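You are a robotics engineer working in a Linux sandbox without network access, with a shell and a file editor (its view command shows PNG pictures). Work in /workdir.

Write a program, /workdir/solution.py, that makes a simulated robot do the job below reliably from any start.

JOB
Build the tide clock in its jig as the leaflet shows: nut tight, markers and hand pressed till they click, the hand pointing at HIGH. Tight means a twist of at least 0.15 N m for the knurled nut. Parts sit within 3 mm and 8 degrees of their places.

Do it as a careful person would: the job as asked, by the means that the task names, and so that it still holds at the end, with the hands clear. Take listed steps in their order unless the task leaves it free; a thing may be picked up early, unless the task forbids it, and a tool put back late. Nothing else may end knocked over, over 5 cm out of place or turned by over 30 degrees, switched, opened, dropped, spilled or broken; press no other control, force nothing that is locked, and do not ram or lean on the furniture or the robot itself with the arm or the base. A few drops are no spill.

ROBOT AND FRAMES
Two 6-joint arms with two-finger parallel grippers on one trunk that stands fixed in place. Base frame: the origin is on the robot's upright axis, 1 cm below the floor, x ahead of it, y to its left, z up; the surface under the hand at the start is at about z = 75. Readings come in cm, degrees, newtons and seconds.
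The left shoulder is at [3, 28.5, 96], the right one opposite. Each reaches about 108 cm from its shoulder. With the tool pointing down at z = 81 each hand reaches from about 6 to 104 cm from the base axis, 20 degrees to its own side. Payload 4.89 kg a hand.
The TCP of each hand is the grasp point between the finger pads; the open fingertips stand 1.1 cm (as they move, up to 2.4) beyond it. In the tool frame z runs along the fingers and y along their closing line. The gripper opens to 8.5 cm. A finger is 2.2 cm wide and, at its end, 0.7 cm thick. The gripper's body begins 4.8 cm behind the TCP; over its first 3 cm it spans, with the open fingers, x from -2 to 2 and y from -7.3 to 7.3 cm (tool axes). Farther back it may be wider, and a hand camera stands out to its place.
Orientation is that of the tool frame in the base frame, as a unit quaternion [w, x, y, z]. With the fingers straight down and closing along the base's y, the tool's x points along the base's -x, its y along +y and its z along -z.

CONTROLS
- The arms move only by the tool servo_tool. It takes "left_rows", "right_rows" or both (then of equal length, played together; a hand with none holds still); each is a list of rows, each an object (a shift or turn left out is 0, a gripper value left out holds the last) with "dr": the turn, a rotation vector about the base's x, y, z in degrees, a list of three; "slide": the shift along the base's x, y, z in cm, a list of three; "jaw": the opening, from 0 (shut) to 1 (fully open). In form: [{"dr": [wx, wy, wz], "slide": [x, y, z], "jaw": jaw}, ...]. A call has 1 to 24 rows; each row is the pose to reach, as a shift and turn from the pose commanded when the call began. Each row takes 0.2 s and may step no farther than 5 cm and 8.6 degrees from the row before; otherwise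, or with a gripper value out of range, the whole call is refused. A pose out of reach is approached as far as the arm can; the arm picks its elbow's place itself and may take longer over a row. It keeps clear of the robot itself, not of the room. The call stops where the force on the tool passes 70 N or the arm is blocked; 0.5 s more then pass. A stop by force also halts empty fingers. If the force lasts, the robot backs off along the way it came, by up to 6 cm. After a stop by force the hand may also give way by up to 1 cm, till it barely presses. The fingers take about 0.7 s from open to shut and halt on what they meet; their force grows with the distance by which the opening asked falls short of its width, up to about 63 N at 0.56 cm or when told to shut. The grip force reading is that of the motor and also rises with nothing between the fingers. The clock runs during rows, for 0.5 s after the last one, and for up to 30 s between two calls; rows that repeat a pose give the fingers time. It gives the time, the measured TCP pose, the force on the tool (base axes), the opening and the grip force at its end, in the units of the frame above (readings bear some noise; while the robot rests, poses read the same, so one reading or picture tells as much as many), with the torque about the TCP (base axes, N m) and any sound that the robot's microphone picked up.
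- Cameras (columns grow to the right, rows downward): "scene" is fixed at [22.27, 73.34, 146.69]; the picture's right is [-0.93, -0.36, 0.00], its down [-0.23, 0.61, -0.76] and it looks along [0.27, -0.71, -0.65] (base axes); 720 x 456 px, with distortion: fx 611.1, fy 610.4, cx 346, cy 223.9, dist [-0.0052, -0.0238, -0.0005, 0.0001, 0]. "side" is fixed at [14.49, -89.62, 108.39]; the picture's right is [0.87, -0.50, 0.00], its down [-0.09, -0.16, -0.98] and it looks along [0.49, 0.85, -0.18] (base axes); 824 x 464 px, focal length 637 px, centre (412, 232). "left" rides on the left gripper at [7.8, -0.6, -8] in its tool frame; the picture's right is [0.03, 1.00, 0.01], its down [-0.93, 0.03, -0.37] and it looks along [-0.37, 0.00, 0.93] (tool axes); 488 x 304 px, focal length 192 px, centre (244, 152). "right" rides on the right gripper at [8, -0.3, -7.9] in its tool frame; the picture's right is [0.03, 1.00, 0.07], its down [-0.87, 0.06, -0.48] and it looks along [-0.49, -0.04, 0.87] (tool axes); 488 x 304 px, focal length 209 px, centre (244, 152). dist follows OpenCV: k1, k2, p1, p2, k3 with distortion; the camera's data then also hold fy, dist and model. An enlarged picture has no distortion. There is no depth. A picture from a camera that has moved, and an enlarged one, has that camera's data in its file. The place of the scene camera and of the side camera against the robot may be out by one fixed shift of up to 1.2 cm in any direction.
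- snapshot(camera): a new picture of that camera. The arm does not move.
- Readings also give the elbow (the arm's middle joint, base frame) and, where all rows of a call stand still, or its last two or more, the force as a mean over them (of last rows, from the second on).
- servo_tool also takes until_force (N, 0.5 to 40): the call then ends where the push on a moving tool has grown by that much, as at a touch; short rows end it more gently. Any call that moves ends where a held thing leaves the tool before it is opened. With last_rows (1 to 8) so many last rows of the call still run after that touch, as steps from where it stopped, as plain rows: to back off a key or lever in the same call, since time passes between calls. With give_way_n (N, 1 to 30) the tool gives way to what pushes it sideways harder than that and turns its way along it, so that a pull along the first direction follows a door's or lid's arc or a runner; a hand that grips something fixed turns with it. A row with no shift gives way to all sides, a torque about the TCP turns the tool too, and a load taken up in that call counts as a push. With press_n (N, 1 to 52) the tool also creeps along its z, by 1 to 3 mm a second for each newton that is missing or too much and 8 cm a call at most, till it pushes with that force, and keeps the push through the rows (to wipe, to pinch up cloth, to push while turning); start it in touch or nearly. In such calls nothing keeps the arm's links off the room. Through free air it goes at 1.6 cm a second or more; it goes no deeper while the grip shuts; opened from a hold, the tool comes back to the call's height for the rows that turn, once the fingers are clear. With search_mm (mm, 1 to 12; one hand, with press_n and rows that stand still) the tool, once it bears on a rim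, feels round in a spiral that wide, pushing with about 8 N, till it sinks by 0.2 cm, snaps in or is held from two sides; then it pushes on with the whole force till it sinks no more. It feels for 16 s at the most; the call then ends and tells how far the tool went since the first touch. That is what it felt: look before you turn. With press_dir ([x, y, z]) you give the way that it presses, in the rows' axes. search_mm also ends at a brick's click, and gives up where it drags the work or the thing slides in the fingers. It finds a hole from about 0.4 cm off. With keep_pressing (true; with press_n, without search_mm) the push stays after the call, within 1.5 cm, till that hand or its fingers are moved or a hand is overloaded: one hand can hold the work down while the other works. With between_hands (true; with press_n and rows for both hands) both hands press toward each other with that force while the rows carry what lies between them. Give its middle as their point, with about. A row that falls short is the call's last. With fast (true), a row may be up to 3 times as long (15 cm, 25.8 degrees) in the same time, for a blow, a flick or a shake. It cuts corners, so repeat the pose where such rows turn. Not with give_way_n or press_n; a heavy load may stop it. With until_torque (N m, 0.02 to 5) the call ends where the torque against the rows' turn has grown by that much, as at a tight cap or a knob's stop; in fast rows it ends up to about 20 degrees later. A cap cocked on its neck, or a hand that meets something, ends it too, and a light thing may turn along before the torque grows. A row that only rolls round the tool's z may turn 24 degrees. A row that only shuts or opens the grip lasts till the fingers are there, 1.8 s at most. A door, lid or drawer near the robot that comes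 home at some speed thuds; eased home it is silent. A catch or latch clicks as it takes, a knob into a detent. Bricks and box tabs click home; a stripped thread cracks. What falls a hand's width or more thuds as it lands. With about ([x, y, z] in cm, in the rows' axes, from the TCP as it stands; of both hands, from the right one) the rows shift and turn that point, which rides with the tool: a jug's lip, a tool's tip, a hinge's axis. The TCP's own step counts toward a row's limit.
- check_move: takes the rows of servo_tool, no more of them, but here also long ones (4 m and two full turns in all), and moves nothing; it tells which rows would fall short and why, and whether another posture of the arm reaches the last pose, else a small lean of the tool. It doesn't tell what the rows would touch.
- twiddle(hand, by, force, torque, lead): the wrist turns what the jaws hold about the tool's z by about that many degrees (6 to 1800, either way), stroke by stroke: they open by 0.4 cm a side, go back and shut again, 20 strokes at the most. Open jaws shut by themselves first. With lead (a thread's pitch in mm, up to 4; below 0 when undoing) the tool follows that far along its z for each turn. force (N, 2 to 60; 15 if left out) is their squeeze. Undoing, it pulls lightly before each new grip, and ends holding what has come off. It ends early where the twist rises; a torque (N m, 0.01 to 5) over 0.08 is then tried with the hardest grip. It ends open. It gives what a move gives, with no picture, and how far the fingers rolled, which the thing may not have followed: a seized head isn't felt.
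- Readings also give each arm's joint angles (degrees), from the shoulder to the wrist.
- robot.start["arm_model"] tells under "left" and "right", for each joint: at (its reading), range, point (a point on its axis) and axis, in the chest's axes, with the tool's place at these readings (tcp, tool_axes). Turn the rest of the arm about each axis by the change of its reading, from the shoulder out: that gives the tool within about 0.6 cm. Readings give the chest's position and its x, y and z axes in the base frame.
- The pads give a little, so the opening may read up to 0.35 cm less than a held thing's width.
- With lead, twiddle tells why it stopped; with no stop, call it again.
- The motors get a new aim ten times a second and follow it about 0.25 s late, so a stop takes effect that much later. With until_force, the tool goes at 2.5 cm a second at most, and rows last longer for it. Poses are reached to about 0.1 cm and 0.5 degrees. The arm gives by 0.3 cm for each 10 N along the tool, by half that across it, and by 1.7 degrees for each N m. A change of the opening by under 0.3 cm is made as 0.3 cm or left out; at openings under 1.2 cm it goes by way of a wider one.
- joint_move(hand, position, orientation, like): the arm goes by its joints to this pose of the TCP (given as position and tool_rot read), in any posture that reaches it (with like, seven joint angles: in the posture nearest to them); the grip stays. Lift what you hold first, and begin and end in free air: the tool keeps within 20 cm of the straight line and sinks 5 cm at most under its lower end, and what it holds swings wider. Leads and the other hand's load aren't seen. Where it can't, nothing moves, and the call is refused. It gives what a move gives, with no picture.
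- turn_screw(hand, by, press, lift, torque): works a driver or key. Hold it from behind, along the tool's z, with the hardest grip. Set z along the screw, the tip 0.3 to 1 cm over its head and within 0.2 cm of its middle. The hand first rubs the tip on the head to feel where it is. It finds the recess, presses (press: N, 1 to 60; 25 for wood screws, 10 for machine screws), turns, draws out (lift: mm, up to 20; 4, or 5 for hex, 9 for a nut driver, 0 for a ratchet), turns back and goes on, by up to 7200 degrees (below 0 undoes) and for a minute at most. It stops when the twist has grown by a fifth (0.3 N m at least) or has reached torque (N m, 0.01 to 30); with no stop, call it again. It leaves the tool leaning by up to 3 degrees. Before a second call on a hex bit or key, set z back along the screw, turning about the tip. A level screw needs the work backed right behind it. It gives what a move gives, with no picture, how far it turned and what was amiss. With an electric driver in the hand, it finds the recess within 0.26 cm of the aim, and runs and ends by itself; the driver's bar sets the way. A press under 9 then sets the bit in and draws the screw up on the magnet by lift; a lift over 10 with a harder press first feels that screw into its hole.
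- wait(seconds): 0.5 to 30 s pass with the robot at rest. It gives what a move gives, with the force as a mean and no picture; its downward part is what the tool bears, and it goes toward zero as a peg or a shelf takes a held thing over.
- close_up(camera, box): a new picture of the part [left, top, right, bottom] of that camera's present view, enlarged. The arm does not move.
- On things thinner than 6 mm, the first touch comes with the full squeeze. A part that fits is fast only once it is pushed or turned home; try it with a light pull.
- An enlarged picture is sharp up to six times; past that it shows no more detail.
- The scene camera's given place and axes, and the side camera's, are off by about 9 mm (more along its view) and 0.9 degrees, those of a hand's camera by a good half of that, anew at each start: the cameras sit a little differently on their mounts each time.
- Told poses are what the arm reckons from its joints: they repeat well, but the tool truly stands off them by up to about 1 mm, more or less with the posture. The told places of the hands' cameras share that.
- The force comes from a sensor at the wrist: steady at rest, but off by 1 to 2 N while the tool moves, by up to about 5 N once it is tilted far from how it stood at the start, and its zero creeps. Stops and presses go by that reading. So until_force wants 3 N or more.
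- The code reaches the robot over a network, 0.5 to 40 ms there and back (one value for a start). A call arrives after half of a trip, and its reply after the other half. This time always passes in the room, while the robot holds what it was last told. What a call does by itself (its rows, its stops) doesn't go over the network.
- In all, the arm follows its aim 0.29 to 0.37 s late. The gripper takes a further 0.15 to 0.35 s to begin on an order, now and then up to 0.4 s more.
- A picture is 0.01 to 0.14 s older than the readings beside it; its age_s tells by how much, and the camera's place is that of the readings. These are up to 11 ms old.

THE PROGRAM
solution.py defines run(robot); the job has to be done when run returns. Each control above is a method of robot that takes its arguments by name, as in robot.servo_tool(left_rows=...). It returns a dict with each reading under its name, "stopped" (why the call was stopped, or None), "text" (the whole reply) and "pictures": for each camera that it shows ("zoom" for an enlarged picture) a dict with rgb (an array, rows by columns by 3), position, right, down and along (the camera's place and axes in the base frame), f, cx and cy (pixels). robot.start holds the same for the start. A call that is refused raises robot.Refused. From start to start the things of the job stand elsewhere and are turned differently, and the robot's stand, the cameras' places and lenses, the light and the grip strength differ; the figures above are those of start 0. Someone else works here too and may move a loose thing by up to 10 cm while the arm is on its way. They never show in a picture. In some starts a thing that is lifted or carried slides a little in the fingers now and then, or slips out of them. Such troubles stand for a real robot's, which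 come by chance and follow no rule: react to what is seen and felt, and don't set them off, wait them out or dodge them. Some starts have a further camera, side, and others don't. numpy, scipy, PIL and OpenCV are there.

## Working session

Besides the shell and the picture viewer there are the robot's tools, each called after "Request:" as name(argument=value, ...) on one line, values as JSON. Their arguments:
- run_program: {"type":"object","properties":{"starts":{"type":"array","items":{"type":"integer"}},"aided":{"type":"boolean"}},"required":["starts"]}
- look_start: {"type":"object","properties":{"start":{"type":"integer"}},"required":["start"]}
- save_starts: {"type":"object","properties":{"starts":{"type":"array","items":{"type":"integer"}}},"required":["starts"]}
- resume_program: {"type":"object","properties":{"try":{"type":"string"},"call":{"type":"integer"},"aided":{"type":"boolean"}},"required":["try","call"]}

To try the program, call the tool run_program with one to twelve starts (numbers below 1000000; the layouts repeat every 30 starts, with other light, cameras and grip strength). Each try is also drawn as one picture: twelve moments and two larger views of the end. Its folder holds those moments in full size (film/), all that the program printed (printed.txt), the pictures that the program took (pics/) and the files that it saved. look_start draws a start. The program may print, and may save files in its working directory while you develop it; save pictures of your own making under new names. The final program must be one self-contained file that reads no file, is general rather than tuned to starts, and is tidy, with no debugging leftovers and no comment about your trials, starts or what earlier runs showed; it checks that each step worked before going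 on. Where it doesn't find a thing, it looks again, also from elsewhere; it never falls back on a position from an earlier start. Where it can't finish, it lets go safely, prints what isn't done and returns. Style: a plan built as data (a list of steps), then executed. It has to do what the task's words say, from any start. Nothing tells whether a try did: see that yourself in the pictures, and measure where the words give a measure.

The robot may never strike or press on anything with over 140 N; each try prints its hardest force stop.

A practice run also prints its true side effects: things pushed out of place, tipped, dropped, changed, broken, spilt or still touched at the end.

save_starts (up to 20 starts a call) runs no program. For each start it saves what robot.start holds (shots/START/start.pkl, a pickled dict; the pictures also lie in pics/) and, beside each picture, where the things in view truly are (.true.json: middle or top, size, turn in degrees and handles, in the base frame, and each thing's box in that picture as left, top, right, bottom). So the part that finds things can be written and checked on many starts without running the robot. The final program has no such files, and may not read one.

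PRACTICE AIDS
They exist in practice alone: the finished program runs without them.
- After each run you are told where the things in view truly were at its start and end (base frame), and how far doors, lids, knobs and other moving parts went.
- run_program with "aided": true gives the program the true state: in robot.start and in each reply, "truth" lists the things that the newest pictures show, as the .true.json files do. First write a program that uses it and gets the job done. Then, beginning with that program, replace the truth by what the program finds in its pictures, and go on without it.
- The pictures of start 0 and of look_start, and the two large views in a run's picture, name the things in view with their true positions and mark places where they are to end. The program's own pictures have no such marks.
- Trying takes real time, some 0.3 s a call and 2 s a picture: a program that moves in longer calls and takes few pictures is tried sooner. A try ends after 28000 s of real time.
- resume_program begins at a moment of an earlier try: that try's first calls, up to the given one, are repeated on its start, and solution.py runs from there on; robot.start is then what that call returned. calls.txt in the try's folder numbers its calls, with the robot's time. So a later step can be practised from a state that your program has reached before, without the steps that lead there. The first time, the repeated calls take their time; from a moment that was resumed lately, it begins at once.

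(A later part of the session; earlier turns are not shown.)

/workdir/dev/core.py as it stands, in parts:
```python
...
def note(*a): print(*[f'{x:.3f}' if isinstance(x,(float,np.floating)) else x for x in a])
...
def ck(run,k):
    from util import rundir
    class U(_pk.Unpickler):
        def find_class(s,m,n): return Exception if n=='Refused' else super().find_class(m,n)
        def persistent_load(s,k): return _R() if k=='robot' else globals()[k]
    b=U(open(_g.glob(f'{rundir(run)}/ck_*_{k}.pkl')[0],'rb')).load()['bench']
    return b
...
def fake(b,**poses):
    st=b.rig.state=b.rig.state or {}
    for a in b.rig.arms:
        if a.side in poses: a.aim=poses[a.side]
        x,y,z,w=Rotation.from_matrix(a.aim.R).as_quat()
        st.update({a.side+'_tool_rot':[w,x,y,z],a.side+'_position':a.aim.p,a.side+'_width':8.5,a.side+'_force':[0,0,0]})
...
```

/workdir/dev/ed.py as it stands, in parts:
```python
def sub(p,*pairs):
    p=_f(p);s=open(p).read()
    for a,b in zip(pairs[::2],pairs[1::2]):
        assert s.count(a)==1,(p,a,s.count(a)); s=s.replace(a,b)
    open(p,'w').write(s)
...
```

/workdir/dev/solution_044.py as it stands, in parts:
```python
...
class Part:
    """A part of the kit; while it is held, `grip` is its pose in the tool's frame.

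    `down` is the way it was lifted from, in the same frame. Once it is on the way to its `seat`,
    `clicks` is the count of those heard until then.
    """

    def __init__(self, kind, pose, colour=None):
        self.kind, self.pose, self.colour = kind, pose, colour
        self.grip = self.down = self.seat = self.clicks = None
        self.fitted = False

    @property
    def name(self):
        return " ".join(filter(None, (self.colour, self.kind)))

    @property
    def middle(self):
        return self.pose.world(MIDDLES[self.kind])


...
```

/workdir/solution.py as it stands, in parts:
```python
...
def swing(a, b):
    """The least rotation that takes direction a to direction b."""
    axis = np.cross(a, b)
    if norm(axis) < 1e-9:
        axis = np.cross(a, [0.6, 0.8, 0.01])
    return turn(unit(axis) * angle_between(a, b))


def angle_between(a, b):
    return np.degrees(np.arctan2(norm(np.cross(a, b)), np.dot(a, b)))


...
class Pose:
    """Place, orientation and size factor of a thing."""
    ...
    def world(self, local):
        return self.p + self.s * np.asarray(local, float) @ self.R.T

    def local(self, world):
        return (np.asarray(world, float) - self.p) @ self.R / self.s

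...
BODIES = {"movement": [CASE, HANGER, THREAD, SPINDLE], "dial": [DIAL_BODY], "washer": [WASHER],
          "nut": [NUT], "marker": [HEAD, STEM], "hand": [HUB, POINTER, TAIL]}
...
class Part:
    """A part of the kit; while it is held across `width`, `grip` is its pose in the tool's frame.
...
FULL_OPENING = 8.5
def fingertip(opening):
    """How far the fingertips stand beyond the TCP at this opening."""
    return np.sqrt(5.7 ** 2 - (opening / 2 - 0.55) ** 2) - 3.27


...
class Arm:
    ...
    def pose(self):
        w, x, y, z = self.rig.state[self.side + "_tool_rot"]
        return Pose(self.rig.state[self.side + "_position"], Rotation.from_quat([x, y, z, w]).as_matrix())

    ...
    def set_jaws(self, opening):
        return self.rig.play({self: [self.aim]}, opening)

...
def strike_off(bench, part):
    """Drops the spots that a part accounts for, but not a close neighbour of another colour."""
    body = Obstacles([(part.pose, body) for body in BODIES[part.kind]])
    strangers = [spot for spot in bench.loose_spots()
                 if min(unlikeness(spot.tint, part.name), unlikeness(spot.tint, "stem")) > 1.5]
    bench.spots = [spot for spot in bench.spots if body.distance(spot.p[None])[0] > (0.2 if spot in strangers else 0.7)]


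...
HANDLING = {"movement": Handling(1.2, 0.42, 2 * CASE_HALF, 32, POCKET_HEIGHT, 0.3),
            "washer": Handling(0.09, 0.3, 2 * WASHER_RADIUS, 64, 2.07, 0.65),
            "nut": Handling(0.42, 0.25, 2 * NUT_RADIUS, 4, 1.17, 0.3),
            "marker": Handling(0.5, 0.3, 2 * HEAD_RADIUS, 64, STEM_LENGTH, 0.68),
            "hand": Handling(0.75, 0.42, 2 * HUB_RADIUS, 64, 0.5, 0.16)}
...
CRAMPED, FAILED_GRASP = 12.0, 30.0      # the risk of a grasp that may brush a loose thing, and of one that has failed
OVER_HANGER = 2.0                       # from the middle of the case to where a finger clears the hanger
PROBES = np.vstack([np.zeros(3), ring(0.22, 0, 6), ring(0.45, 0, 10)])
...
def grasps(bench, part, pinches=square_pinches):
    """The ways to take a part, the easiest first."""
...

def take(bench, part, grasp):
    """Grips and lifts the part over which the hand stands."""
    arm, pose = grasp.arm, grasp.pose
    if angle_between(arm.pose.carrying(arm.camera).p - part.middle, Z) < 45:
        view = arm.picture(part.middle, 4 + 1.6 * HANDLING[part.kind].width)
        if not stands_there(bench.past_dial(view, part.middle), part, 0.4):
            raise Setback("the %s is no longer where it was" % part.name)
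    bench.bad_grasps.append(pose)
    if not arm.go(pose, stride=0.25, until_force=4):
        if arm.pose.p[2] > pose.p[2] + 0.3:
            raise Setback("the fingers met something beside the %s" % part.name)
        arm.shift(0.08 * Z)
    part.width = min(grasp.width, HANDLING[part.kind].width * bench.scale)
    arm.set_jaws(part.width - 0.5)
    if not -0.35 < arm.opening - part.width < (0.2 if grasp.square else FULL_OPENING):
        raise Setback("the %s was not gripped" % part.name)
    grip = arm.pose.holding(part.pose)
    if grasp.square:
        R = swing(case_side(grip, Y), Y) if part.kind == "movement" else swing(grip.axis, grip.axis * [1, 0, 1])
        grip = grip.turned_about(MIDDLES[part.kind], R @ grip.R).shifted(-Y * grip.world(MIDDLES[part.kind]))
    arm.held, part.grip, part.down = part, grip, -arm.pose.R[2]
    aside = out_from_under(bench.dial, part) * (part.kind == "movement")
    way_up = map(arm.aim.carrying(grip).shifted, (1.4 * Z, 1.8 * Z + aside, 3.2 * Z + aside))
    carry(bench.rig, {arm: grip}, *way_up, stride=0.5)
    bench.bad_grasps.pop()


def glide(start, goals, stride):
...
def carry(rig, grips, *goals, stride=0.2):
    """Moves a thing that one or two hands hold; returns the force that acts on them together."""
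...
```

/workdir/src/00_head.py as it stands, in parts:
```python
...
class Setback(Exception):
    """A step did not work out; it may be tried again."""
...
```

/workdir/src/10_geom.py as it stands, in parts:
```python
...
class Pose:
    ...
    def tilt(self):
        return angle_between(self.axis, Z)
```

View /workdir/v/m.png

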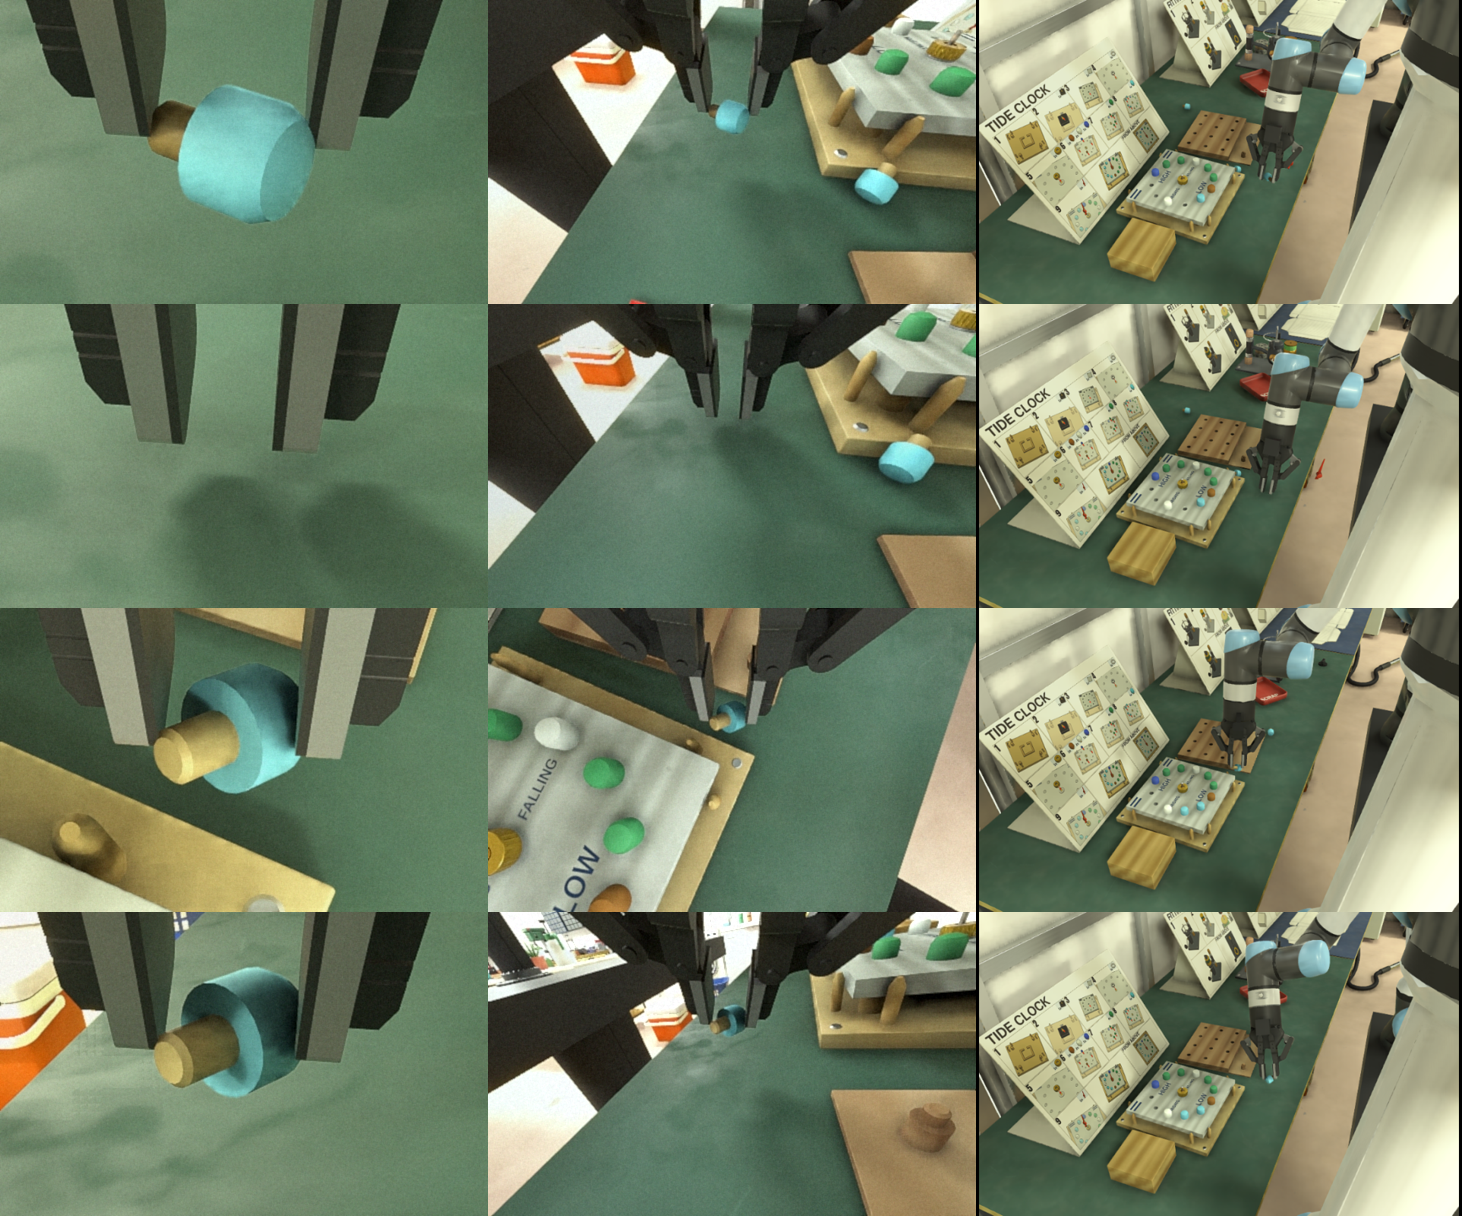

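```bash
cd /workdir && cat > dev/mk.py <<'E'
import glob,re,sys
n=0;tot=0;runs=0
for f in sorted(glob.glob('runs/*/log.txt')):
    if int(f.split('/')[1][:3])<int(sys.argv[1]): continue
    L=open(f).read().split('\n');runs+=1
    for i,l in enumerate(L):
        if re.match(r'#\d+ take ',l):
            tot+=1
            if ' False' not in l: continue
            m=re.match(r'#(\d+) take (.*?) <\[(.*?)\] (\S+) tilt(\S+?)>? (?:s\S+ )?(\w+) <\[(.*?)\] (\S+) tilt(\S+?)>? (?:s\S+ )?(\S+) (\S+) False ?(\S*)',l)
            out=[]
            for k in L[i+1:i+22]:
                if re.match(r'#\d+ (take|made out|STEP|movement <)',k): break
                if 'gripped ' in k and 'SETBACK' not in k: out.append('w'+k.split()[2]+' '+prev)
                g=re.search(r' g(\S+)',k); prev='g'+g.group(1) if g else ''
                if 'lay down' in k: out.append('lay')
                if 'left the tool' in k: out.append('LEFT')
                if 'SETBACK' in k: out.append(k.split("Setback('")[-1][:34]); break
            print(f.split('/')[1].replace('_start','.'),m.group(1),m.group(2).split()[-1],'tilt',m.group(5),'tool',m.group(9),'open',m.group(11),'risk',m.group(12)[:4],*out)
print(runs,tot)
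E
python dev/mk.py 0 | cut -c1-150
```

```text
018.0 282 marker tilt 90.0 tool 155.0 open 3.373 risk  w2.220 g62.2 lay
018.0 413 marker tilt 90.0 tool 155.0 open 3.373 risk  w2.260 g59.5 lay
019.32 356 marker tilt 90.0 tool 155.0 open 3.083 risk  w1.480 g17.6 LEFT #363 SETBACK press the aqua marker
019.32 371 marker tilt 90.0 tool 155.0 open 3.086 risk  w1.760 g18.1 lay
019.33 570 marker tilt 90.0 tool 155.0 open 3.560 risk  w2.440 g49.1 lay
019.34 298 marker tilt 90.0 tool 180.0 open 3.431 risk  w2.320 g48.1 lay
019.34 423 marker tilt 90.0 tool 155.0 open 3.044 risk  #423 SETBACK press the aqua marker
019.34 431 marker tilt 90.0 tool 155.0 open 3.045 risk  #431 SETBACK press the aqua marker
019.34 439 marker tilt 90.0 tool 155.0 open 3.043 risk  #439 SETBACK press the aqua marker
020.31 522 marker tilt 90.0 tool 180.0 open 3.031 risk  w2.390 g35.2 lay
020.32 531 marker tilt 90.0 tool 155.0 open 2.910 risk  w1.760 g17.3 lay
020.33 582 marker tilt 90.0 tool 155.0 open 3.562 risk  w2.440 g49.2 lay
020.34 430 marker tilt 90.0 tool 155.0 open 3.051 risk  w1.760 g36.4 lay
021.37 316 marker tilt 90.0 tool 180.0 open 3.187 risk  w2.560 g75.3 lay
021.37 419 marker tilt 90.0 tool 180.0 open 3.687 risk  w2.560 g76.0 lay
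021.38 519 marker tilt 90.0 tool 180.0 open 3.550 risk  the fingers met something beside t
021.38 532 marker tilt 90.0 tool 180.0 open 3.550 risk  w2.440 g62.8 lay
021.38 582 marker tilt 120.6 tool 165.0 open 3.503 risk  w1.800 g31.4 lay
021.41 503 marker tilt 90.0 tool 180.0 open 3.491 risk  w2.390 g38.8 lay
021.41 679 hand tilt 112.2 tool 165.0 open 2.787 risk  w0.910 g0.8 the hand was not gripped') fit_han
021.41 694 hand tilt 115.1 tool 150.0 open 2.777 risk  w0.910 g0.1 the hand was not gripped') fit_han
021.41 741 hand tilt 113.3 tool 150.0 open 2.794 risk  w0.880 g0.1 the hand was not gripped') fit_han
021.61 539 marker tilt 90.0 tool 180.0 open 3.529 risk  w2.030 g43.5 lay
021.61 588 marker tilt 90.0 tool 180.0 open 3.622 risk  w2.520 g74.7 lay
021.65 434 marker tilt 90.0 tool 180.0 open 3.628 risk  w2.480 g32.2 lay
021.65 538 marker tilt 90.0 tool 180.0 open 3.545 risk  w2.440 g32.3 lay
021.66 433 marker tilt 90.0 tool 180.0 open 3.627 risk  w2.510 g64.4 lay
022.41 519 marker tilt 90.0 tool 180.0 open 3.491 risk  w2.370 g38.8 lay
022.42 439 marker tilt 90.0 tool 180.0 open 3.302 risk  w2.210 g88.3 lay
022.42 618 marker tilt 90.0 tool 180.0 open 3.302 risk  w2.210 g86.1 lay
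022.45 458 marker tilt 90.0 tool 180.0 open 3.649 risk  w2.520 g53.1 lay
022.45 659 marker tilt 149.3 tool 180.0 open 2.881 risk  w1.800 g21.0 lay
022.47 528 marker tilt 90.0 tool 180.0 open 3.316 risk  w2.190 g90.1 lay
022.48 501 marker tilt 90.0 tool 180.0 open 3.478 risk  w1.810 g53.8 lay
022.50 513 marker tilt 90.0 tool 180.0 open 3.721 risk  w2.590 g85.7 lay
025.44 552 marker tilt 90.0 tool 180.0 open 3.417 risk  w2.320 g64.2 lay
025.51 404 marker tilt 90.0 tool 165.0 open 3.420 risk  w2.050 g62.9 lay
025.53 315 marker tilt 90.0 tool 180.0 open 3.342 risk  w2.240 g91.6 lay
025.54 410 marker tilt 90.0 tool 180.0 open 3.380 risk  w2.280 g30.8 lay
025.54 458 marker tilt 90.0 tool 180.0 open 3.457 risk  w2.320 g31.1 lay
025.58 319 marker tilt 90.0 tool 180.0 open 3.462 risk  w2.370 g94.2 lay
025.58 565 marker tilt 119.0 tool 180.0 open 3.274 risk  w1.920 g54.9 lay
025.58 660 marker tilt 90.0 tool 180.0 open 3.462 risk  w2.370 g93.8 lay
025.59 502 marker tilt 90.0 tool 180.0 open 3.484 risk  w2.360 g31.6 lay
028.57 445 marker tilt 90.0 tool 180.0 open 3.503 risk  w2.390 g49.1 lay
028.57 546 marker tilt 90.0 tool 180.0 open 3.585 risk  w2.430 g50.0 lay
029.60 308 marker tilt 90.0 tool 180.0 open 3.450 risk  w2.310 g43.8 lay
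029.60 459 marker tilt 90.0 tool 180.0 open 3.372 risk  w2.290 g43.2 lay
029.62 486 marker tilt 90.0 tool 180.0 open 2.908 risk  w1.710 g16.2 lay
029.63 448 marker tilt 90.0 tool 180.0 open 3.564 risk  w2.440 g59.1 lay
029.67 318 marker tilt 90.0 tool 180.0 open 3.188 risk  w2.560 g50.8 lay
029.67 584 marker tilt 90.0 tool 180.0 open 3.688 risk  w2.560 g50.5 lay
029.67 715 marker tilt 90.0 tool 180.0 open 3.602 risk  w2.480 g51.0 lay
029.68 464 marker tilt 90.0 tool 180.0 open 3.556 risk  the fingers met something beside t
029.68 477 marker tilt 90.0 tool 180.0 open 3.556 risk  the fingers met something beside t
029.68 489 marker tilt 90.0 tool 165.0 open 3.640 risk  w1.730 g37.3 lay
029.68 537 marker tilt 121.5 tool 165.0 open 3.502 risk  w1.360 g2.9 the aqua marker was not gripped') 
029.86 469 marker tilt 90.0 tool 180.0 open 3.456 risk  w2.370 g96.7 lay
029.86 600 marker tilt 180.0 tool 180.0 open 2.804 risk  w1.680 g46.2 lay
029.87 434 marker tilt 90.0 tool 180.0 open 3.495 risk  w2.400 g51.9 lay
029.87 579 marker tilt 90.0 tool 180.0 open 3.576 risk  w2.440 g52.1 lay
033.45 341 marker tilt 90.0 tool 180.0 open 3.618 risk  the fingers met something beside t
033.45 353 marker tilt 90.0 tool 165.0 open 3.148 risk  w1.800 g20.2 lay
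033.45 519 marker tilt 90.0 tool 180.0 open 3.564 risk  w2.440 g53.1 lay
033.45 741 marker tilt 90.0 tool 180.0 open 3.564 risk  w2.440 g53.0 lay
033.45 866 marker tilt 158.2 tool 180.0 open 2.962 risk  w1.840 g24.3 lay
033.67 409 marker tilt 90.0 tool 165.0 open 3.688 risk  w2.560 g50.6 lay
033.67 511 marker tilt 90.0 tool 180.0 open 3.688 risk  w2.560 g51.0 lay
033.69 314 marker tilt 90.0 tool 180.0 open 3.485 risk  w2.360 g39.1 lay
033.70 312 marker tilt 90.0 tool 180.0 open 3.147 risk  w1.870 g30.1 lay
035.61 805 marker tilt 90.0 tool 180.0 open 3.623 risk  w2.520 g74.7 lay
035.61 855 marker tilt 90.0 tool 180.0 open 3.530 risk  w2.000 g43.0 lay
036.72 395 marker tilt 90.0 tool 180.0 open 3.298 risk  w2.200 g68.3 lay
036.72 621 marker tilt 90.0 tool 180.0 open 3.298 risk  w2.200 g71.4 lay
036.74 600 marker tilt 90.0 tool 180.0 open 3.415 risk  w2.310 g84.9 lay
036.75 409 marker tilt 90.0 tool 180.0 open 3.650 risk  w2.510 g46.4 lay
036.78 589 marker tilt 90.0 tool 180.0 open 3.474 risk  w2.350 g43.0 lay
036.78 671 hand tilt 90.0 tool 180.0 open 2.454 risk  w1.610 g26.3 lay
036.80 401 marker tilt 58.6 tool 180.0 open 3.671 risk  the fingers met something beside t
036.80 413 marker tilt 54.4 tool 165.0 open 3.544 risk  the fingers met something beside t
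036.80 493 marker tilt 55.7 tool 150.0 open 3.648 risk  w1.820 g18.2 lay
036.80 570 marker tilt 90.0 tool 165.0 open 3.729 risk  w2.580 g38.0 lay
036.81 452 marker tilt 90.0 tool 150.0 open 2.920 risk  w2.270 g57.6 lay
036.82 638 marker tilt 90.0 tool 180.0 open 3.140 risk  w2.520 g47.5 lay
039.78 538 marker tilt 90.0 tool 165.0 open 3.475 risk  w2.200 g36.2 lay
039.83 312 marker tilt 90.0 tool 180.0 open 3.341 risk  w2.230 g44.8 lay
039.84 465 marker tilt 90.0 tool 180.0 open 3.371 risk  the aqua marker is no longer where
039.84 563 marker tilt 90.0 tool 180.0 open 3.448 risk  w2.320 g62.5 lay
039.88 295 marker tilt 90.0 tool 180.0 open 3.463 risk  w2.360 g59.7 lay
039.88 568 marker tilt 119.1 tool 165.0 open 3.430 risk  w1.240 g0.2 the aqua marker was not gripped') 
039.88 582 marker tilt 137.9 tool 180.0 open 3.002 risk  w1.880 g29.3 lay
039.88 685 marker tilt 90.0 tool 180.0 open 3.463 risk  w2.360 g59.7 lay
039.89 385 marker tilt 90.0 tool 180.0 open 3.485 risk  w2.360 g68.4 lay
039.90 319 marker tilt 90.0 tool 180.0 open 3.450 risk  the brown marker is no longer wher
039.90 345 marker tilt 90.0 tool 180.0 open 3.450 risk  w2.320 g40.8 lay
039.90 447 marker tilt 90.0 tool 180.0 open 3.372 risk  w2.290 g40.7 lay
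039.91 514 marker tilt 90.0 tool 180.0 open 3.532 risk  w2.390 g82.8 lay
039.91 565 marker tilt 90.0 tool 180.0 open 3.625 risk  w2.520 g91.5 lay
041.31 79 movement tilt 128.1 tool 180.0 open 6.238 risk 0.00 w5.530 g0.0 the movement was not gripped') fit
041.31 95 movement tilt 128.1 tool 180.0 open 6.239 risk 0.00 w5.530 g0.0 the movement was not gripped') fit
041.31 111 movement tilt 128.1 tool 165.0 open 7.524 risk 0.00 w5.530 g0.1 the movement was not gripped') fit
041.31 127 movement tilt 128.0 tool 165.0 open 7.524 risk 0.00 w5.530 g0.0 the movement was not gripped') fit
041.31 143 movement tilt 127.9 tool 165.0 open 7.519 risk 0.00 w5.530 g0.2 the movement was not gripped') fit
041.31 159 movement tilt 128.1 tool 165.0 open 7.534 risk 0.00 w5.530 g0.1 the movement was not gripped') fit
043.102 388 marker tilt 90.0 tool 180.0 open 3.303 risk 0.00 w2.200 g50.8 lay
043.102 643 marker tilt 90.0 tool 180.0 open 3.303 risk 0.00 w2.200 g50.0 lay
043.95 378 marker tilt 106.8 tool 165.0 open 3.599 risk 0.00 w2.400 g43.1 lay
043.95 529 marker tilt 90.0 tool 180.0 open 3.621 risk 0.00 w2.520 g43.7 lay
043.96 401 marker tilt 90.0 tool 180.0 open 3.625 risk 0.00 w2.520 g87.8 lay
043.97 294 marker tilt 90.0 tool 180.0 open 3.196 risk 0.00 w2.560 g52.8 lay
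043.97 407 marker tilt 90.0 tool 180.0 open 3.696 risk 0.00 w2.560 g52.3 lay
043.98 549 marker tilt 90.0 tool 180.0 open 3.552 risk 0.00 the fingers met something beside t
043.98 561 marker tilt 90.0 tool 165.0 open 3.636 risk 0.00 w1.710 g18.4 lay
043.98 645 marker tilt 121.9 tool 165.0 open 3.495 risk 0.00 w1.250 g0.1 the aqua marker was not gripped') 
046.110 528 marker tilt 18.8 tool 135.0 open 3.066 risk 34.9 the fingers met something beside t
046.110 589 marker tilt 16.2 tool 150.0 open 2.998 risk 47.6 the fingers met something beside t
046.110 637 marker tilt 18.3 tool 180.0 open 3.006 risk 54.9 the fingers met something beside t
046.110 686 marker tilt 0.0 tool 150.0 open 2.937 risk 63.3 the fingers met something beside t
046.110 748 marker tilt 17.4 tool 135.0 open 2.506 risk 67.6 the fingers met something beside t
046.110 797 marker tilt 18.4 tool 180.0 open 2.935 risk 91.9 the fingers met something beside t
046.170 750 marker tilt 90.0 tool 180.0 open 3.725 risk 0.00 w2.600 g87.7 lay
046.170 768 marker tilt 90.0 tool 180.0 open 3.639 risk 0.00 w2.530 g87.4 lay
046.230 457 marker tilt 180.0 tool 150.0 open 1.966 risk 0.00 w0.840 g75.4 lay
046.230 611 marker tilt 90.0 tool 150.0 open 3.549 risk 0.00 w2.080 g91.5 lay
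046.230 661 marker tilt 90.0 tool 180.0 open 3.730 risk 0.00 w2.600 g91.7 lay
046.350 460 marker tilt 180.0 tool 150.0 open 1.965 risk 0.00 w0.840 g38.6 lay
046.350 546 marker tilt 90.0 tool 180.0 open 3.726 risk 0.00 w2.600 g48.3 lay
046.350 596 marker tilt 90.0 tool 150.0 open 3.726 risk 0.00 w1.360 g0.4 the aqua marker was not gripped') 
046.350 609 marker tilt 90.0 tool 180.0 open 3.726 risk 6.22 w2.600 g47.9 lay
046.470 400 marker tilt 180.0 tool 150.0 open 1.966 risk 0.00 w0.850 g75.7 lay
046.470 505 marker tilt 90.0 tool 180.0 open 3.267 risk 0.00 w2.000 g52.4 lay
046.470 604 marker tilt 90.0 tool 180.0 open 3.730 risk 0.00 w2.590 g93.7 lay
047.110 441 marker tilt 157.5 tool 150.0 open 1.965 risk 0.00 w0.870 g33.1 lay
047.110 564 marker tilt 90.0 tool 180.0 open 3.729 risk 0.00 w2.600 g59.0 lay
047.110 615 marker tilt 90.0 tool 180.0 open 3.642 risk 0.00 w2.530 g59.1 lay
048.260 423 marker tilt 158.2 tool 150.0 open 1.966 risk 0.00 w0.910 g39.7 lay
048.260 500 marker tilt 90.0 tool 150.0 open 3.700 risk 0.00 w2.030 g52.0 lay
048.260 601 marker tilt 90.0 tool 180.0 open 3.731 risk 0.00 w2.600 g51.9 lay
055.128 542 marker tilt 90.0 tool 165.0 open 3.555 risk 0.00 w1.400 g4.0 the aqua marker was not gripped') 
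055.128 556 marker tilt 90.0 tool 165.0 open 3.609 risk 6.45 w1.830 g41.9 lay
149 1999
```

```bash
cd /workdir && grep -n -E "HEAD|STEM|BODIES|MIDDLES|LUMP|^def (cyl|ring|box|lathe|turned)" src/15_shapes.py src/10_geom.py src/35_parts.py | head -40; cat dev/stress.py dev/stressu.py
```

```text
src/15_shapes.py:39:HEAD_RADIUS, HEAD_HEIGHT, STEM_RADIUS, STEM_LENGTH = 0.85, 1.4, 0.4, 0.95  # from under its head
src/15_shapes.py:40:HEAD = lathe((HEAD_RADIUS, 0), (HEAD_RADIUS, 0.87), (0.7, 1.24), (0.31, HEAD_HEIGHT))
src/15_shapes.py:41:STEM = lathe((STEM_RADIUS, 0), (STEM_RADIUS, 0.09 - STEM_LENGTH), (0.31, -STEM_LENGTH))
src/15_shapes.py:48:BODIES = {"movement": [CASE, HANGER, THREAD, SPINDLE], "dial": [DIAL_BODY], "washer": [WASHER],
src/15_shapes.py:49:          "nut": [NUT], "marker": [HEAD, STEM], "hand": [HUB, POINTER, TAIL]}
src/15_shapes.py:50:MIDDLES = {"movement": Z * 0.8, "washer": Z * 0.1, "nut": Z * 0.45, "marker": Z * 0.6, "hand": Z * 0.6}
src/15_shapes.py:51:LUMP = lathe((1.1, -1), (1.1, 1))                                   # a loose thing not yet made out
src/10_geom.py:47:def ring(radius, z=0.0, n=36, centre=(0.0, 0.0)):
src/10_geom.py:52:def lathe(*profile):
src/10_geom.py:56:def box(xs, ys, zs):
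src/35_parts.py:39:        return self.pose.world(MIDDLES[self.kind])
src/35_parts.py:43:    head, stem = silhouette(view, pose, [HEAD, STEM], 3.0)
src/35_parts.py:45:        stem = path_edge(view, pose, hull_of(view, pose, STEM), 3.0)
src/35_parts.py:50:    return silhouette(view, pose, [HEAD], 3.0)
src/35_parts.py:64:    return silhouette(view, pose, BODIES["hand"], 3.0)
src/35_parts.py:68:    return silhouette(view, pose, BODIES["hand"], 2.0)[:1]
src/35_parts.py:106:        upper = MIDDLES["movement"] + R[2] / (2 * np.abs(R[2]) / np.ptp(CASE, axis=0)).sum()
src/35_parts.py:199:    pointer = POINTER[-4:].mean(0) - MIDDLES["hand"]
src/35_parts.py:205:        yield Pose(middle - scale * R @ MIDDLES["hand"], R, scale)
src/35_parts.py:214:    return [Pose(spot.p - scale * R @ MIDDLES.get(piece, -Z * STEM_LENGTH / 2), R, scale) for R in turns]
src/35_parts.py:220:        uv = uv[np.argsort(depth_in(view, pose, STEM, uv))[:8]]
src/35_parts.py:226:    gap = pose.world(BODIES[kind][0])[:, 2].min() - floors.top(pose.world(MIDDLES[kind]) + 0.8 * Z)
src/35_parts.py:244:    level = pose.turned_about(MIDDLES[kind], turn(unit(np.cross(pose.axis, Z)) * lean) @ pose.R)
src/35_parts.py:249:        headstand = fit_part(views, kind, pose.turned_about(MIDDLES[kind], DOWN), spread, (8, 5, 3, 2))

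# ---- dev stress: emulate drops and slides
import sys as _sys
_RNG=[None]; _DONE=set()
def _rng(bench):
    if _RNG[0] is None: _RNG[0]=np.random.default_rng(int(abs(bench.jig.p[0])*1000))
    return _RNG[0]
_DROPS={'nut':(0.3,1.0),'white marker':(0.85,1.0),'hand':(0.1,1.0),'brown marker':(0.1,0.9),'green marker':(0.6,1.0)}
_SLID={'blue marker','aqua marker','green marker','hand','nut','movement'}
_hover=Bench.hover
def _hover2(self,arm,poses,height,opening=None):
    p=arm.held
    if p and p.name in _DROPS and p.name not in _DONE and _sys._getframe(1).f_code.co_name=='bring':
        _DONE.add(p.name)
        goal=poses[0].shifted(height*Z)
        corners=next(self.route(arm,goal,arm.opening))
        way=arm.through(corners,2.0)
        f=_rng(self).uniform(*_DROPS[p.name])
        way=way[:max(1,int(f*len(way)))]
        self.rig.play({arm:way+way[-1:]})
        w=arm.opening
        arm.set_jaws(w+0.7);arm.set_jaws(w-0.5)
        note('DROPPED',p.name,f,arm.pose)
        raise Setback('dropped')
    return _hover(self,arm,poses,height,opening)
Bench.hover=_hover2
_take=take;_stands=stands_there
def take(bench,part,grasp):
    global stands_there
    if part.name in _SLID and grasp.onward and _rng(bench).random()<0.6:
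        s=_rng(bench).uniform(0.3,0.52)
        note('SLIDE',part.name,s)
        part.pose=part.pose.shifted(s*Z);grasp=grasp._replace(pose=grasp.pose.shifted(s*Z))
        stands_there=lambda *a:True
    try: return _take(bench,part,grasp)
    finally: stands_there=_stands

# ---- dev stress: put the movement under the dial's edge first
_STOP=1
_fm=fit_movement;_U=[]
def fit_movement(bench):
    if not _U:
        part=fetch(bench,'movement',None);arm=bench.arm;_U.append(1)
        rng=np.random.default_rng(int(bench.rig.robot.start['left_position'][0]*100))
        O=bench.obstacles();load=part.grip.world(np.vstack(BODIES['movement']))
        side=min((q.R[:,0] for q in quarter_turns(bench.dial)),key=lambda v:v[0]);best=None
        for gap in np.arange(1.6,4.5,0.1):
            for _ in range(12):
                mid=bench.dial.p+side*(DIAL_HALF*bench.scale+gap)+np.cross(Z,side)*rng.uniform(-8,8);mid[2]=bench.table
                pose=Pose(mid,turn(Z*rng.uniform(0,360)),bench.scale).holder(part.grip)
                up=pose.shifted(0.8*Z)
                if arm.reaches(pose) and abs(arm.roll(pose))<150 and min(O.room(arm,up.shifted(k*Z),arm.opening+1.2) for k in (0,2,4))>0.35 and O.distance(up.world(load)).min()>0.1 and O.room(arm,up.shifted(5*side),arm.opening)>0.5:
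                    best=pose;break
            if best: break
        note('UNDER',gap,best.carrying(part.grip))
        bench.hover(arm,[best.shifted(5*side)],1.5)
        arm.go(best.shifted(1.0*Z),stride=0.5,until_force=4)
        arm.shift(-1.6*Z,stride=0.25,until_force=4)
        let_go(arm);forget(bench,part)
    return _fm(bench)
```

```bash
cd /workdir && grep -n "\.width" src/*.py | grep -v "HANDLING\[\|handling\." ; sed -n 22,42p src/35_parts.py; sed -n 198,215p src/40_arm.py; cat dev/ed.py; ls runs/055_start128/ck*; cat dev/k12.py | head -30; grep -h -B1 "gripped [0-9]" runs/04*/log.txt runs/05*/log.txt | grep -o " g[0-9.]*" | tr -d ' g' | sort -n | awk '{a[NR]=$1} END{for(i=1;i<=30;i++)printf "%s ",a[i]; print "...",a[int(NR/2)],a[NR]}'
```

```text
src/35_parts.py:30:        self.grip = self.width = self.down = self.seat = self.clicks = None
src/60_handle.py:183:    arm.set_jaws(part.width - 0.5)
src/60_handle.py:184:    note("gripped", arm.opening, part.width)
src/60_handle.py:185:    if not -0.35 < arm.opening - part.width < (0.2 if grasp.square else FULL_OPENING):
src/70_job.py:220:    if part and arm.opening > part.width - 0.35:
    """A part of the kit; while it is held across `width`, `grip` is its pose in the tool's frame.

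    `down` is the way it was lifted from, in the same frame. Once it is on the way to its `seat`,
    `clicks` is the count of those heard until then.
    """

    def __init__(self, kind, pose, colour=None):
        self.kind, self.pose, self.colour = kind, pose, colour
        self.grip = self.width = self.down = self.seat = self.clicks = None
        self.fitted = False

    @property
    def name(self):
        return " ".join(filter(None, (self.colour, self.kind)))

    @property
    def middle(self):
        return self.pose.world(MIDDLES[self.kind])


def marker_outline(view, pose):


def rows(start, poses, opening=None):
    """Poses as shifts and turns from a start; the turns run on past half a circle."""
    found, last = [], np.zeros(3)
    for pose in poses:
        angle = turn_between(start.R, pose.R)
        last = min(angle, angle - 360 * unit(angle), key=lambda way: norm(way - last))
        found.append({"slide": (pose.p - start.p).tolist(), "dr": last.tolist()})
        if opening is not None:
            found[-1]["jaw"] = float(np.clip(opening / FULL_OPENING, 0, 1))
    return found


def sub(p,*pairs):
    p=_f(p);s=open(p).read()
    for a,b in zip(pairs[::2],pairs[1::2]):
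        assert s.count(a)==1,(p,a,s.count(a)); s=s.replace(a,b)
    open(p,'w').write(s)
def cut(p,a,b,new=''):
    p=_f(p);s=open(p).read();i=s.index(a);j=s.index(b,i+1) if b else len(s);open(p,'w').write(s[:i]+new+s[j:])
def _f(p):
    import glob
    return glob.glob(f'/workdir/src/{p}*')[0] if isinstance(p,int) or p[0].isdigit() else '/workdir/'+p
runs/055_start128/ck_126_2.pkl
runs/055_start128/ck_165_3.pkl
runs/055_start128/ck_188_4.pkl
runs/055_start128/ck_243_5.pkl
runs/055_start128/ck_270_6.pkl
runs/055_start128/ck_297_7.pkl
runs/055_start128/ck_323_8.pkl
runs/055_start128/ck_374_9.pkl
runs/055_start128/ck_401_10.pkl
runs/055_start128/ck_429_11.pkl
runs/055_start128/ck_457_12.pkl
runs/055_start128/ck_47_0.pkl
runs/055_start128/ck_507_13.pkl
runs/055_start128/ck_534_14.pkl
runs/055_start128/ck_600_15.pkl
runs/055_start128/ck_81_1.pkl
exec(open('/workdir/dev/core.py').read())
import pickle,sys
A,B=(pickle.load(open(f'mo_{t}.pkl','rb')) for t in sys.argv[1:3])
B={c[:3]:r for c,r in B};n=0
for c,r in A:
    q=B[c[:3]]
    a,b=(x and x[5] for x in (r,q))
    if not a and not b: continue
    P,Q=(x and Pose(x[1],x[2]) for x in (r,q))
    if a==b and norm(P.p-Q.p)<0.12 and angle_between(P.axis,Q.axis)<6: n+=1;continue
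    if not a and b=='hand' and q[3]>0.85: continue
    print(c[0],c[2],a,P,r and round(r[3],2),'->',b,Q,q and round(q[3],2))
print(n,'same; max time',max(r[6] for r in B.values() if r))
                              ...  93.7
```

```bash
cd /workdir && cat dev/core.py; python - <<'E'
import glob,re,numpy as np
g=[];free=[];left=[]
for f in sorted(glob.glob('runs/*/log.txt')):
    if int(f.split('/')[1][:3])<29: continue
    L=open(f).read().split('\n')
    for i,l in enumerate(L):
        m=re.match(r'#\d+ gripped (\S+) (\S+)',l)
        if m:
            F=float(re.search(r' g(\S+)',L[i-1]).group(1)); d=float(m.group(1))-float(m.group(2))
            (g if d>-0.35 else free).append((round(F,1),round(d,2),f.split('/')[1].replace('_start','.')))
        if 'left the tool' in l:
            m=re.findall(r' w(\S+) g(\S+)',l); left.append(m)
g.sort();print(len(g),g[:14],g[len(g)//2]);print(sorted(free)[-8:]);print(left)
E
```

```text
import glob as _g
for _f in sorted(_g.glob('/workdir/src/*.py')): exec(compile(open(_f).read(),_f,'exec'))
np.set_printoptions(precision=3,suppress=True,linewidth=170)
def top(views,F,xr,yr,res,grid=1,gain=1.3):
    xs=np.arange(xr[1],xr[0],-res);ys=np.arange(yr[1],yr[0],-res)
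    M=np.zeros((len(xs),len(ys),3),np.float32)
    for v in views:
        im,ok=v.flat(F,xs,ys);M[ok]=im[ok]
    M=np.clip(M*gain,0,255).astype(np.uint8)
    if grid:
      for x in np.arange(np.ceil(xr[0]/grid)*grid,xr[1],grid):
        r=int(round((xr[1]-x)/res))
        cv2.putText(M,f'{x:g}',(0,r+4),0,.35,(255,0,255),1)
        for y in np.arange(np.ceil(yr[0]/grid)*grid,yr[1],grid):
            c=int(round((yr[1]-y)/res));M[max(r-1,0):r+1,max(c-1,0):c+1]=(255,0,255)
            cv2.putText(M,f'{y:g}',(c-6,10),0,.35,(255,0,255),1)
    return M
Pose.__repr__=lambda s:f"<{s.p.round(2)} yaw{s.yaw:.1f} tilt{s.tilt:.1f} s{s.s:.4f}>"
def note(*a): print(*[f'{x:.3f}' if isinstance(x,(float,np.floating)) else x for x in a])
import pickle as _pk
class _R:
    def check_move(s,**k): return {'text':'every row is in reach'}
def ck(run,k):
    from util import rundir
    class U(_pk.Unpickler):
        def find_class(s,m,n): return Exception if n=='Refused' else super().find_class(m,n)
        def persistent_load(s,k): return _R() if k=='robot' else globals()[k]
    b=U(open(_g.glob(f'{rundir(run)}/ck_*_{k}.pkl')[0],'rb')).load()['bench']
    return b
_B={}
def view_of(run,n,arm):
    from util import bycall,lp
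    if run not in _B: _B[run]=bycall(run)
    return View(lp(_B[run][n]),arm.mount,arm.white)
def _rep(s):
    if 20<s.tilt<160: return f"<{s.p.round(2)} axis{heading(s.axis):.1f} tilt{s.tilt:.1f}>"
    return f"<{s.p.round(2)} yaw{s.yaw:.1f} tilt{s.tilt:.1f}>"
Pose.__repr__=_rep
def fake(b,**poses):
    st=b.rig.state=b.rig.state or {}
    for a in b.rig.arms:
        if a.side in poses: a.aim=poses[a.side]
        x,y,z,w=Rotation.from_matrix(a.aim.R).as_quat()
        st.update({a.side+'_tool_rot':[w,x,y,z],a.side+'_position':a.aim.p,a.side+'_width':8.5,a.side+'_force':[0,0,0]})
def hand_of(run,n,arm):
    return view_of(run,n,arm).told.holder(arm.bracket)
1222 [(15.6, -0.0, '039.83'), (15.9, -0.14, '033.45'), (16.2, -0.1, '029.62'), (16.2, -0.1, '029.62'), (16.2, -0.03, '036.78'), (16.3, -0.1, '029.62'), (16.3, -0.04, '029.62'), (16.3, -0.01, '036.78'), (16.4, -0.1, '033.45'), (16.4, -0.0, '035.69'), (16.5, -0.07, '039.78'), (16.5, -0.05, '033.67'), (16.5, -0.01, '029.62'), (16.5, -0.01, '036.78')] (27.4, -0.05, '035.61')
[(0.7, -0.8, '030.64'), (0.7, -0.52, '030.67'), (0.7, -0.46, '033.67'), (0.9, -0.55, '030.67'), (1.4, -0.49, '033.67'), (2.9, -0.42, '029.68'), (4.0, -0.38, '055.128'), (18.2, -1.11, '030.67')]
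[[('5.52', '0.0')], [('5.47', '0.3')], [('1.48', '0.0')], [('0.0', '0.0')], [('1.78', '0.1')], [('1.59', '0.0')], [('2.0', '1.3')], [('1.66', '0.1')], [('2.04', '0.4')], [('1.85', '0.0')], [('5.47', '0.0')], [('1.79', '0.1')], [('1.76', '0.1')], [('1.25', '0.2')], [('4.92', '0.1')], [('5.08', '0.4')], [('5.08', '0.4')], [('5.44', '0.1')], [('1.87', '1.2')]]
```

```bash
cd /workdir && cmp solution.py dev/solution_054.py && diff -rq src src_bak054; cd dev && PYTHONPATH=. python - <<'E'
from ed import *
sub(35,'''    """A part of the kit; while it is held across `width`, `grip` is its pose in the tool's frame.''',
'''    """A part of the kit; while it is held, `grip` is its pose in the tool's frame.''',
"self.grip = self.width = self.down","self.grip = self.down")
sub(40,'''    @property
    def camera(self):''','''    @property
    def squeeze(self):
        return float(self.rig.state[self.side + "_grasp_force"])

    @property
    def camera(self):''')
sub(70,"if part and arm.opening > part.width - 0.35:","if part and arm.squeeze > EMPTY_GRIP:")
sub(60,'''OVER_HANGER = 2.0 ''','''EMPTY_GRIP, LIGHT_GRIP = 2.5, 8.0       # N
OVER_HANGER = 2.0 ''',
'''def take(bench, part, grasp):''','''def shut_on(grasp, narrowest):
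    """Shuts the fingers and tells whether they hold a part.

    One that may lie askew is closed on step by step, for a hard squeeze would shoot it away.
    """
    arm = grasp.arm
    for opening in [narrowest - 0.5] if grasp.square else np.arange(grasp.width - 0.25, narrowest - 0.8, -0.31):
        arm.set_jaws(opening)
        if arm.squeeze > LIGHT_GRIP:
            break
    note("gripped", arm.opening, narrowest)
    return -0.35 < arm.opening - narrowest < (0.2 if grasp.square else FULL_OPENING)


def take(bench, part, grasp):''',
'''    part.width = min(grasp.width, HANDLING[part.kind].width * bench.scale)
    arm.set_jaws(part.width - 0.5)
    note("gripped", arm.opening, part.width)
    if not -0.35 < arm.opening - part.width < (0.2 if grasp.square else FULL_OPENING):
''','''    if not shut_on(grasp, min(grasp.width, HANDLING[part.kind].width * bench.scale)):
''',
'''    carry(bench.rig, {arm: grip}, *way_up, stride=0.5)
''','''    carry(bench.rig, {arm: grip}, *way_up, stride=0.5)
    if arm.squeeze < EMPTY_GRIP:
        raise Setback("the %s did not come along" % part.name)
''')
E
cat > k13.py <<'E'
exec(open('/workdir/dev/core.py').read())
import sys
def purchase(part, pose):
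    body = pose.local(part.pose.world(np.vstack(BODIES[part.kind][:1 + (part.kind == "marker")])))
    ends = np.array([body[side * body[:, 1] > (side * body[:, 1]).max() - 0.05].mean(0) for side in (1, -1)])
    d=ends[0]-ends[1]
    return ends[:,0].round(2),(fingertip(2.2)-ends[:,2]).round(2),round(angle_between(d,Y))
b=ck('055.128',14);fake(b)
def P(p,h,t): 
    a=np.array([np.sin(np.radians(t))*np.cos(np.radians(h)),np.sin(np.radians(t))*np.sin(np.radians(h)),np.cos(np.radians(t))])
    return Part('marker',Pose(p,swing(Z,a),b.scale),'aqua')
for part in (P([63.64,-18.89,74.28],-29,90),):
    strike_off(b,part);b.parts.append(part)
    for f in (square_pinches,makeshift_pinches,stem_pinches):
        W=grasps(b,part,f);print(f.__name__,len(W))
        for w in W:
            if w.arm is b.right: print('  ',round(angle_between(w.pose.R[:,1],part.pose.axis)),w.pose,round(w.cost,1),round(w.opening-w.width,1),*purchase(part,w.pose))
E
python k13.py | cut -c1-130 | head -70; grep -h "take aqua.*tilt12[01]" ../runs/043_start98/log.txt ../runs/029_start68/log.txt | cut -c1-170
```

```text
square_pinches 0
makeshift_pinches 57
   180 <[ 63.25 -20.08  76.39] axis61.0 tilt150.0> -1.5 1.1 [-0.01 -0.01] [-0.04 -0.04] 0
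   165 <[ 63.69 -19.62  76.39] axis76.0 tilt150.0> -1.2 1.1 [0.45 0.56] [0.23 0.29] 3
   15 <[ 63.69 -19.62  76.39] axis76.0 tilt150.0> -0.8 1.1 [-0.56 -0.45] [0.29 0.23] 3
   180 <[ 63.34 -19.92  76.41] yaw-119.0 tilt165.0> -0.6 1.1 [-0.45 -0.45] [0.07 0.07] 0
   0 <[ 63.25 -20.08  76.39] axis61.0 tilt150.0> -0.6 1.1 [0.01 0.01] [-0.04 -0.04] 0
   15 <[ 63.6  -19.97  76.22] axis76.0 tilt135.0> -0.4 1.1 [-0.71 -0.61] [0.37 0.28] 3
   165 <[ 63.74 -19.43  76.41] yaw-104.0 tilt165.0> -0.4 1.1 [0.06 0.19] [0.22 0.25] 3
   165 <[ 63.52 -20.3   76.39] axis76.0 tilt150.0> -0.2 1.1 [-0.16 -0.04] [-0.12 -0.06] 3
   0 <[ 63.07 -20.4   76.22] axis61.0 tilt135.0> -0.1 1.1 [-0.24 -0.24] [-0.1 -0.1] 0
   15 <[ 63.52 -20.3   76.39] axis76.0 tilt150.0> 0.1 1.1 [0.04 0.16] [-0.06 -0.12] 3
   15 <[ 63.74 -19.43  76.41] yaw76.0 tilt165.0> 0.2 1.1 [-0.19 -0.06] [0.25 0.22] 3
   0 <[ 63.34 -19.92  76.41] yaw61.0 tilt165.0> 0.5 1.1 [0.45 0.45] [0.07 0.07] 0
   165 <[ 63.57 -20.11  76.41] yaw-104.0 tilt165.0> 0.9 1.1 [-0.62 -0.49] [0.04 0.06] 3
   15 <[ 63.57 -20.11  76.41] yaw76.0 tilt165.0> 1.5 1.1 [0.49 0.62] [0.06 0.04] 3
   30 <[ 63.89 -19.73  76.39] axis91.0 tilt150.0> 1.6 1.1 [-0.34 -0.15] [0.21 0.05] 6
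   150 <[ 63.89 -19.73  76.39] axis91.0 tilt150.0> 1.8 1.1 [0.15 0.34] [0.05 0.21] 6
   30 <[ 63.88 -19.03  76.39] axis91.0 tilt150.0> 1.9 1.1 [-0.95 -0.76] [0.56 0.4 ] 6
   150 <[ 63.88 -19.03  76.39] axis91.0 tilt150.0> 2.1 1.1 [0.76 0.95] [0.4  0.56] 6
   15 <[ 63.43 -20.65  76.22] axis76.0 tilt135.0> 2.5 1.1 [-0.22 -0.12] [-0.13 -0.21] 3
   30 <[ 63.88 -19.4   76.22] axis91.0 tilt135.0> 2.7 1.1 [-1.02 -0.87] [0.72 0.53] 6
   150 <[ 63.88 -19.54  76.41] yaw-89.0 tilt165.0> 2.9 1.1 [-0.27 -0.05] [0.12 0.22] 6
   150 <[ 63.87 -18.84  76.41] yaw-89.0 tilt165.0> 2.9 1.1 [0.4  0.63] [0.3 0.4] 6
   30 <[ 63.88 -19.54  76.41] yaw91.0 tilt165.0> 2.9 1.1 [0.05 0.27] [0.22 0.12] 6
   30 <[ 63.87 -18.84  76.41] yaw91.0 tilt165.0> 3.0 1.1 [-0.63 -0.4 ] [0.4 0.3] 6
   30 <[ 63.89 -20.1   76.22] axis91.0 tilt135.0> 4.3 1.1 [-0.52 -0.37] [0.23 0.03] 6
   180 <[ 63.67 -19.32  76.41] yaw-119.0 tilt165.0> 6.0 1.1 [-0.9 -0.9] [0.44 0.44] 0
   165 <[ 63.9  -18.77  76.41] yaw-104.0 tilt165.0> 6.1 1.1 [-0.38 -0.26] [0.31 0.26] 3
   45 <[ 63.96 -19.09  76.4 ] axis106.0 tilt150.0> 7.0 1.1 [-1.18 -0.44] [0.63 0.22] 20
   15 <[ 63.9  -18.77  76.41] yaw76.0 tilt165.0> 7.1 1.1 [0.26 0.38] [0.26 0.31] 3
   0 <[ 63.67 -19.32  76.41] yaw61.0 tilt165.0> 7.6 1.1 [0.9 0.9] [0.44 0.44] 0
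   135 <[ 63.96 -19.09  76.4 ] axis106.0 tilt150.0> 7.9 1.1 [0.44 1.18] [0.22 0.63] 20
   180 <[ 63.51 -19.62  76.29] yaw-119.0 tilt180.0> 8.0 0.6 [-0.7 -0.7] [0.39 0.39] 0
   0 <[ 63.51 -19.62  76.29] yaw61.0 tilt180.0> 9.2 0.6 [0.7 0.7] [0.39 0.39] 0
   165 <[ 63.06 -19.82  76.39] axis46.0 tilt150.0> 11.0 0.6 [0.13 0.02] [ 0.04 -0.01] 3
   15 <[ 62.81 -20.08  76.22] axis46.0 tilt135.0> 11.9 0.6 [-0.26 -0.36] [-0.07  0.02] 3
   15 <[ 63.06 -19.82  76.39] axis46.0 tilt150.0> 12.6 0.6 [-0.02 -0.13] [-0.01  0.04] 3
stem_pinches 0
#645 take aqua marker <[ 45.66 -17.56  74.67] axis-128 tilt121.9> right <[ 45.93 -18.87  76.48] axis112 tilt165.0> 0.698 3.495 False 0.000
#680 take aqua marker <[ 36.57 -15.39  74.29] axis90 tilt90.0> right <[ 36.56 -13.17  75.6 ] axis-90 tilt120.0> 6.379 2.874 True 0.000
#537 take aqua marker <[ 45.6  -17.53  74.64] axis-127 tilt121.5> right <[ 45.88 -18.83  76.45] axis113 tilt165.0> -0.110 3.502 False
```

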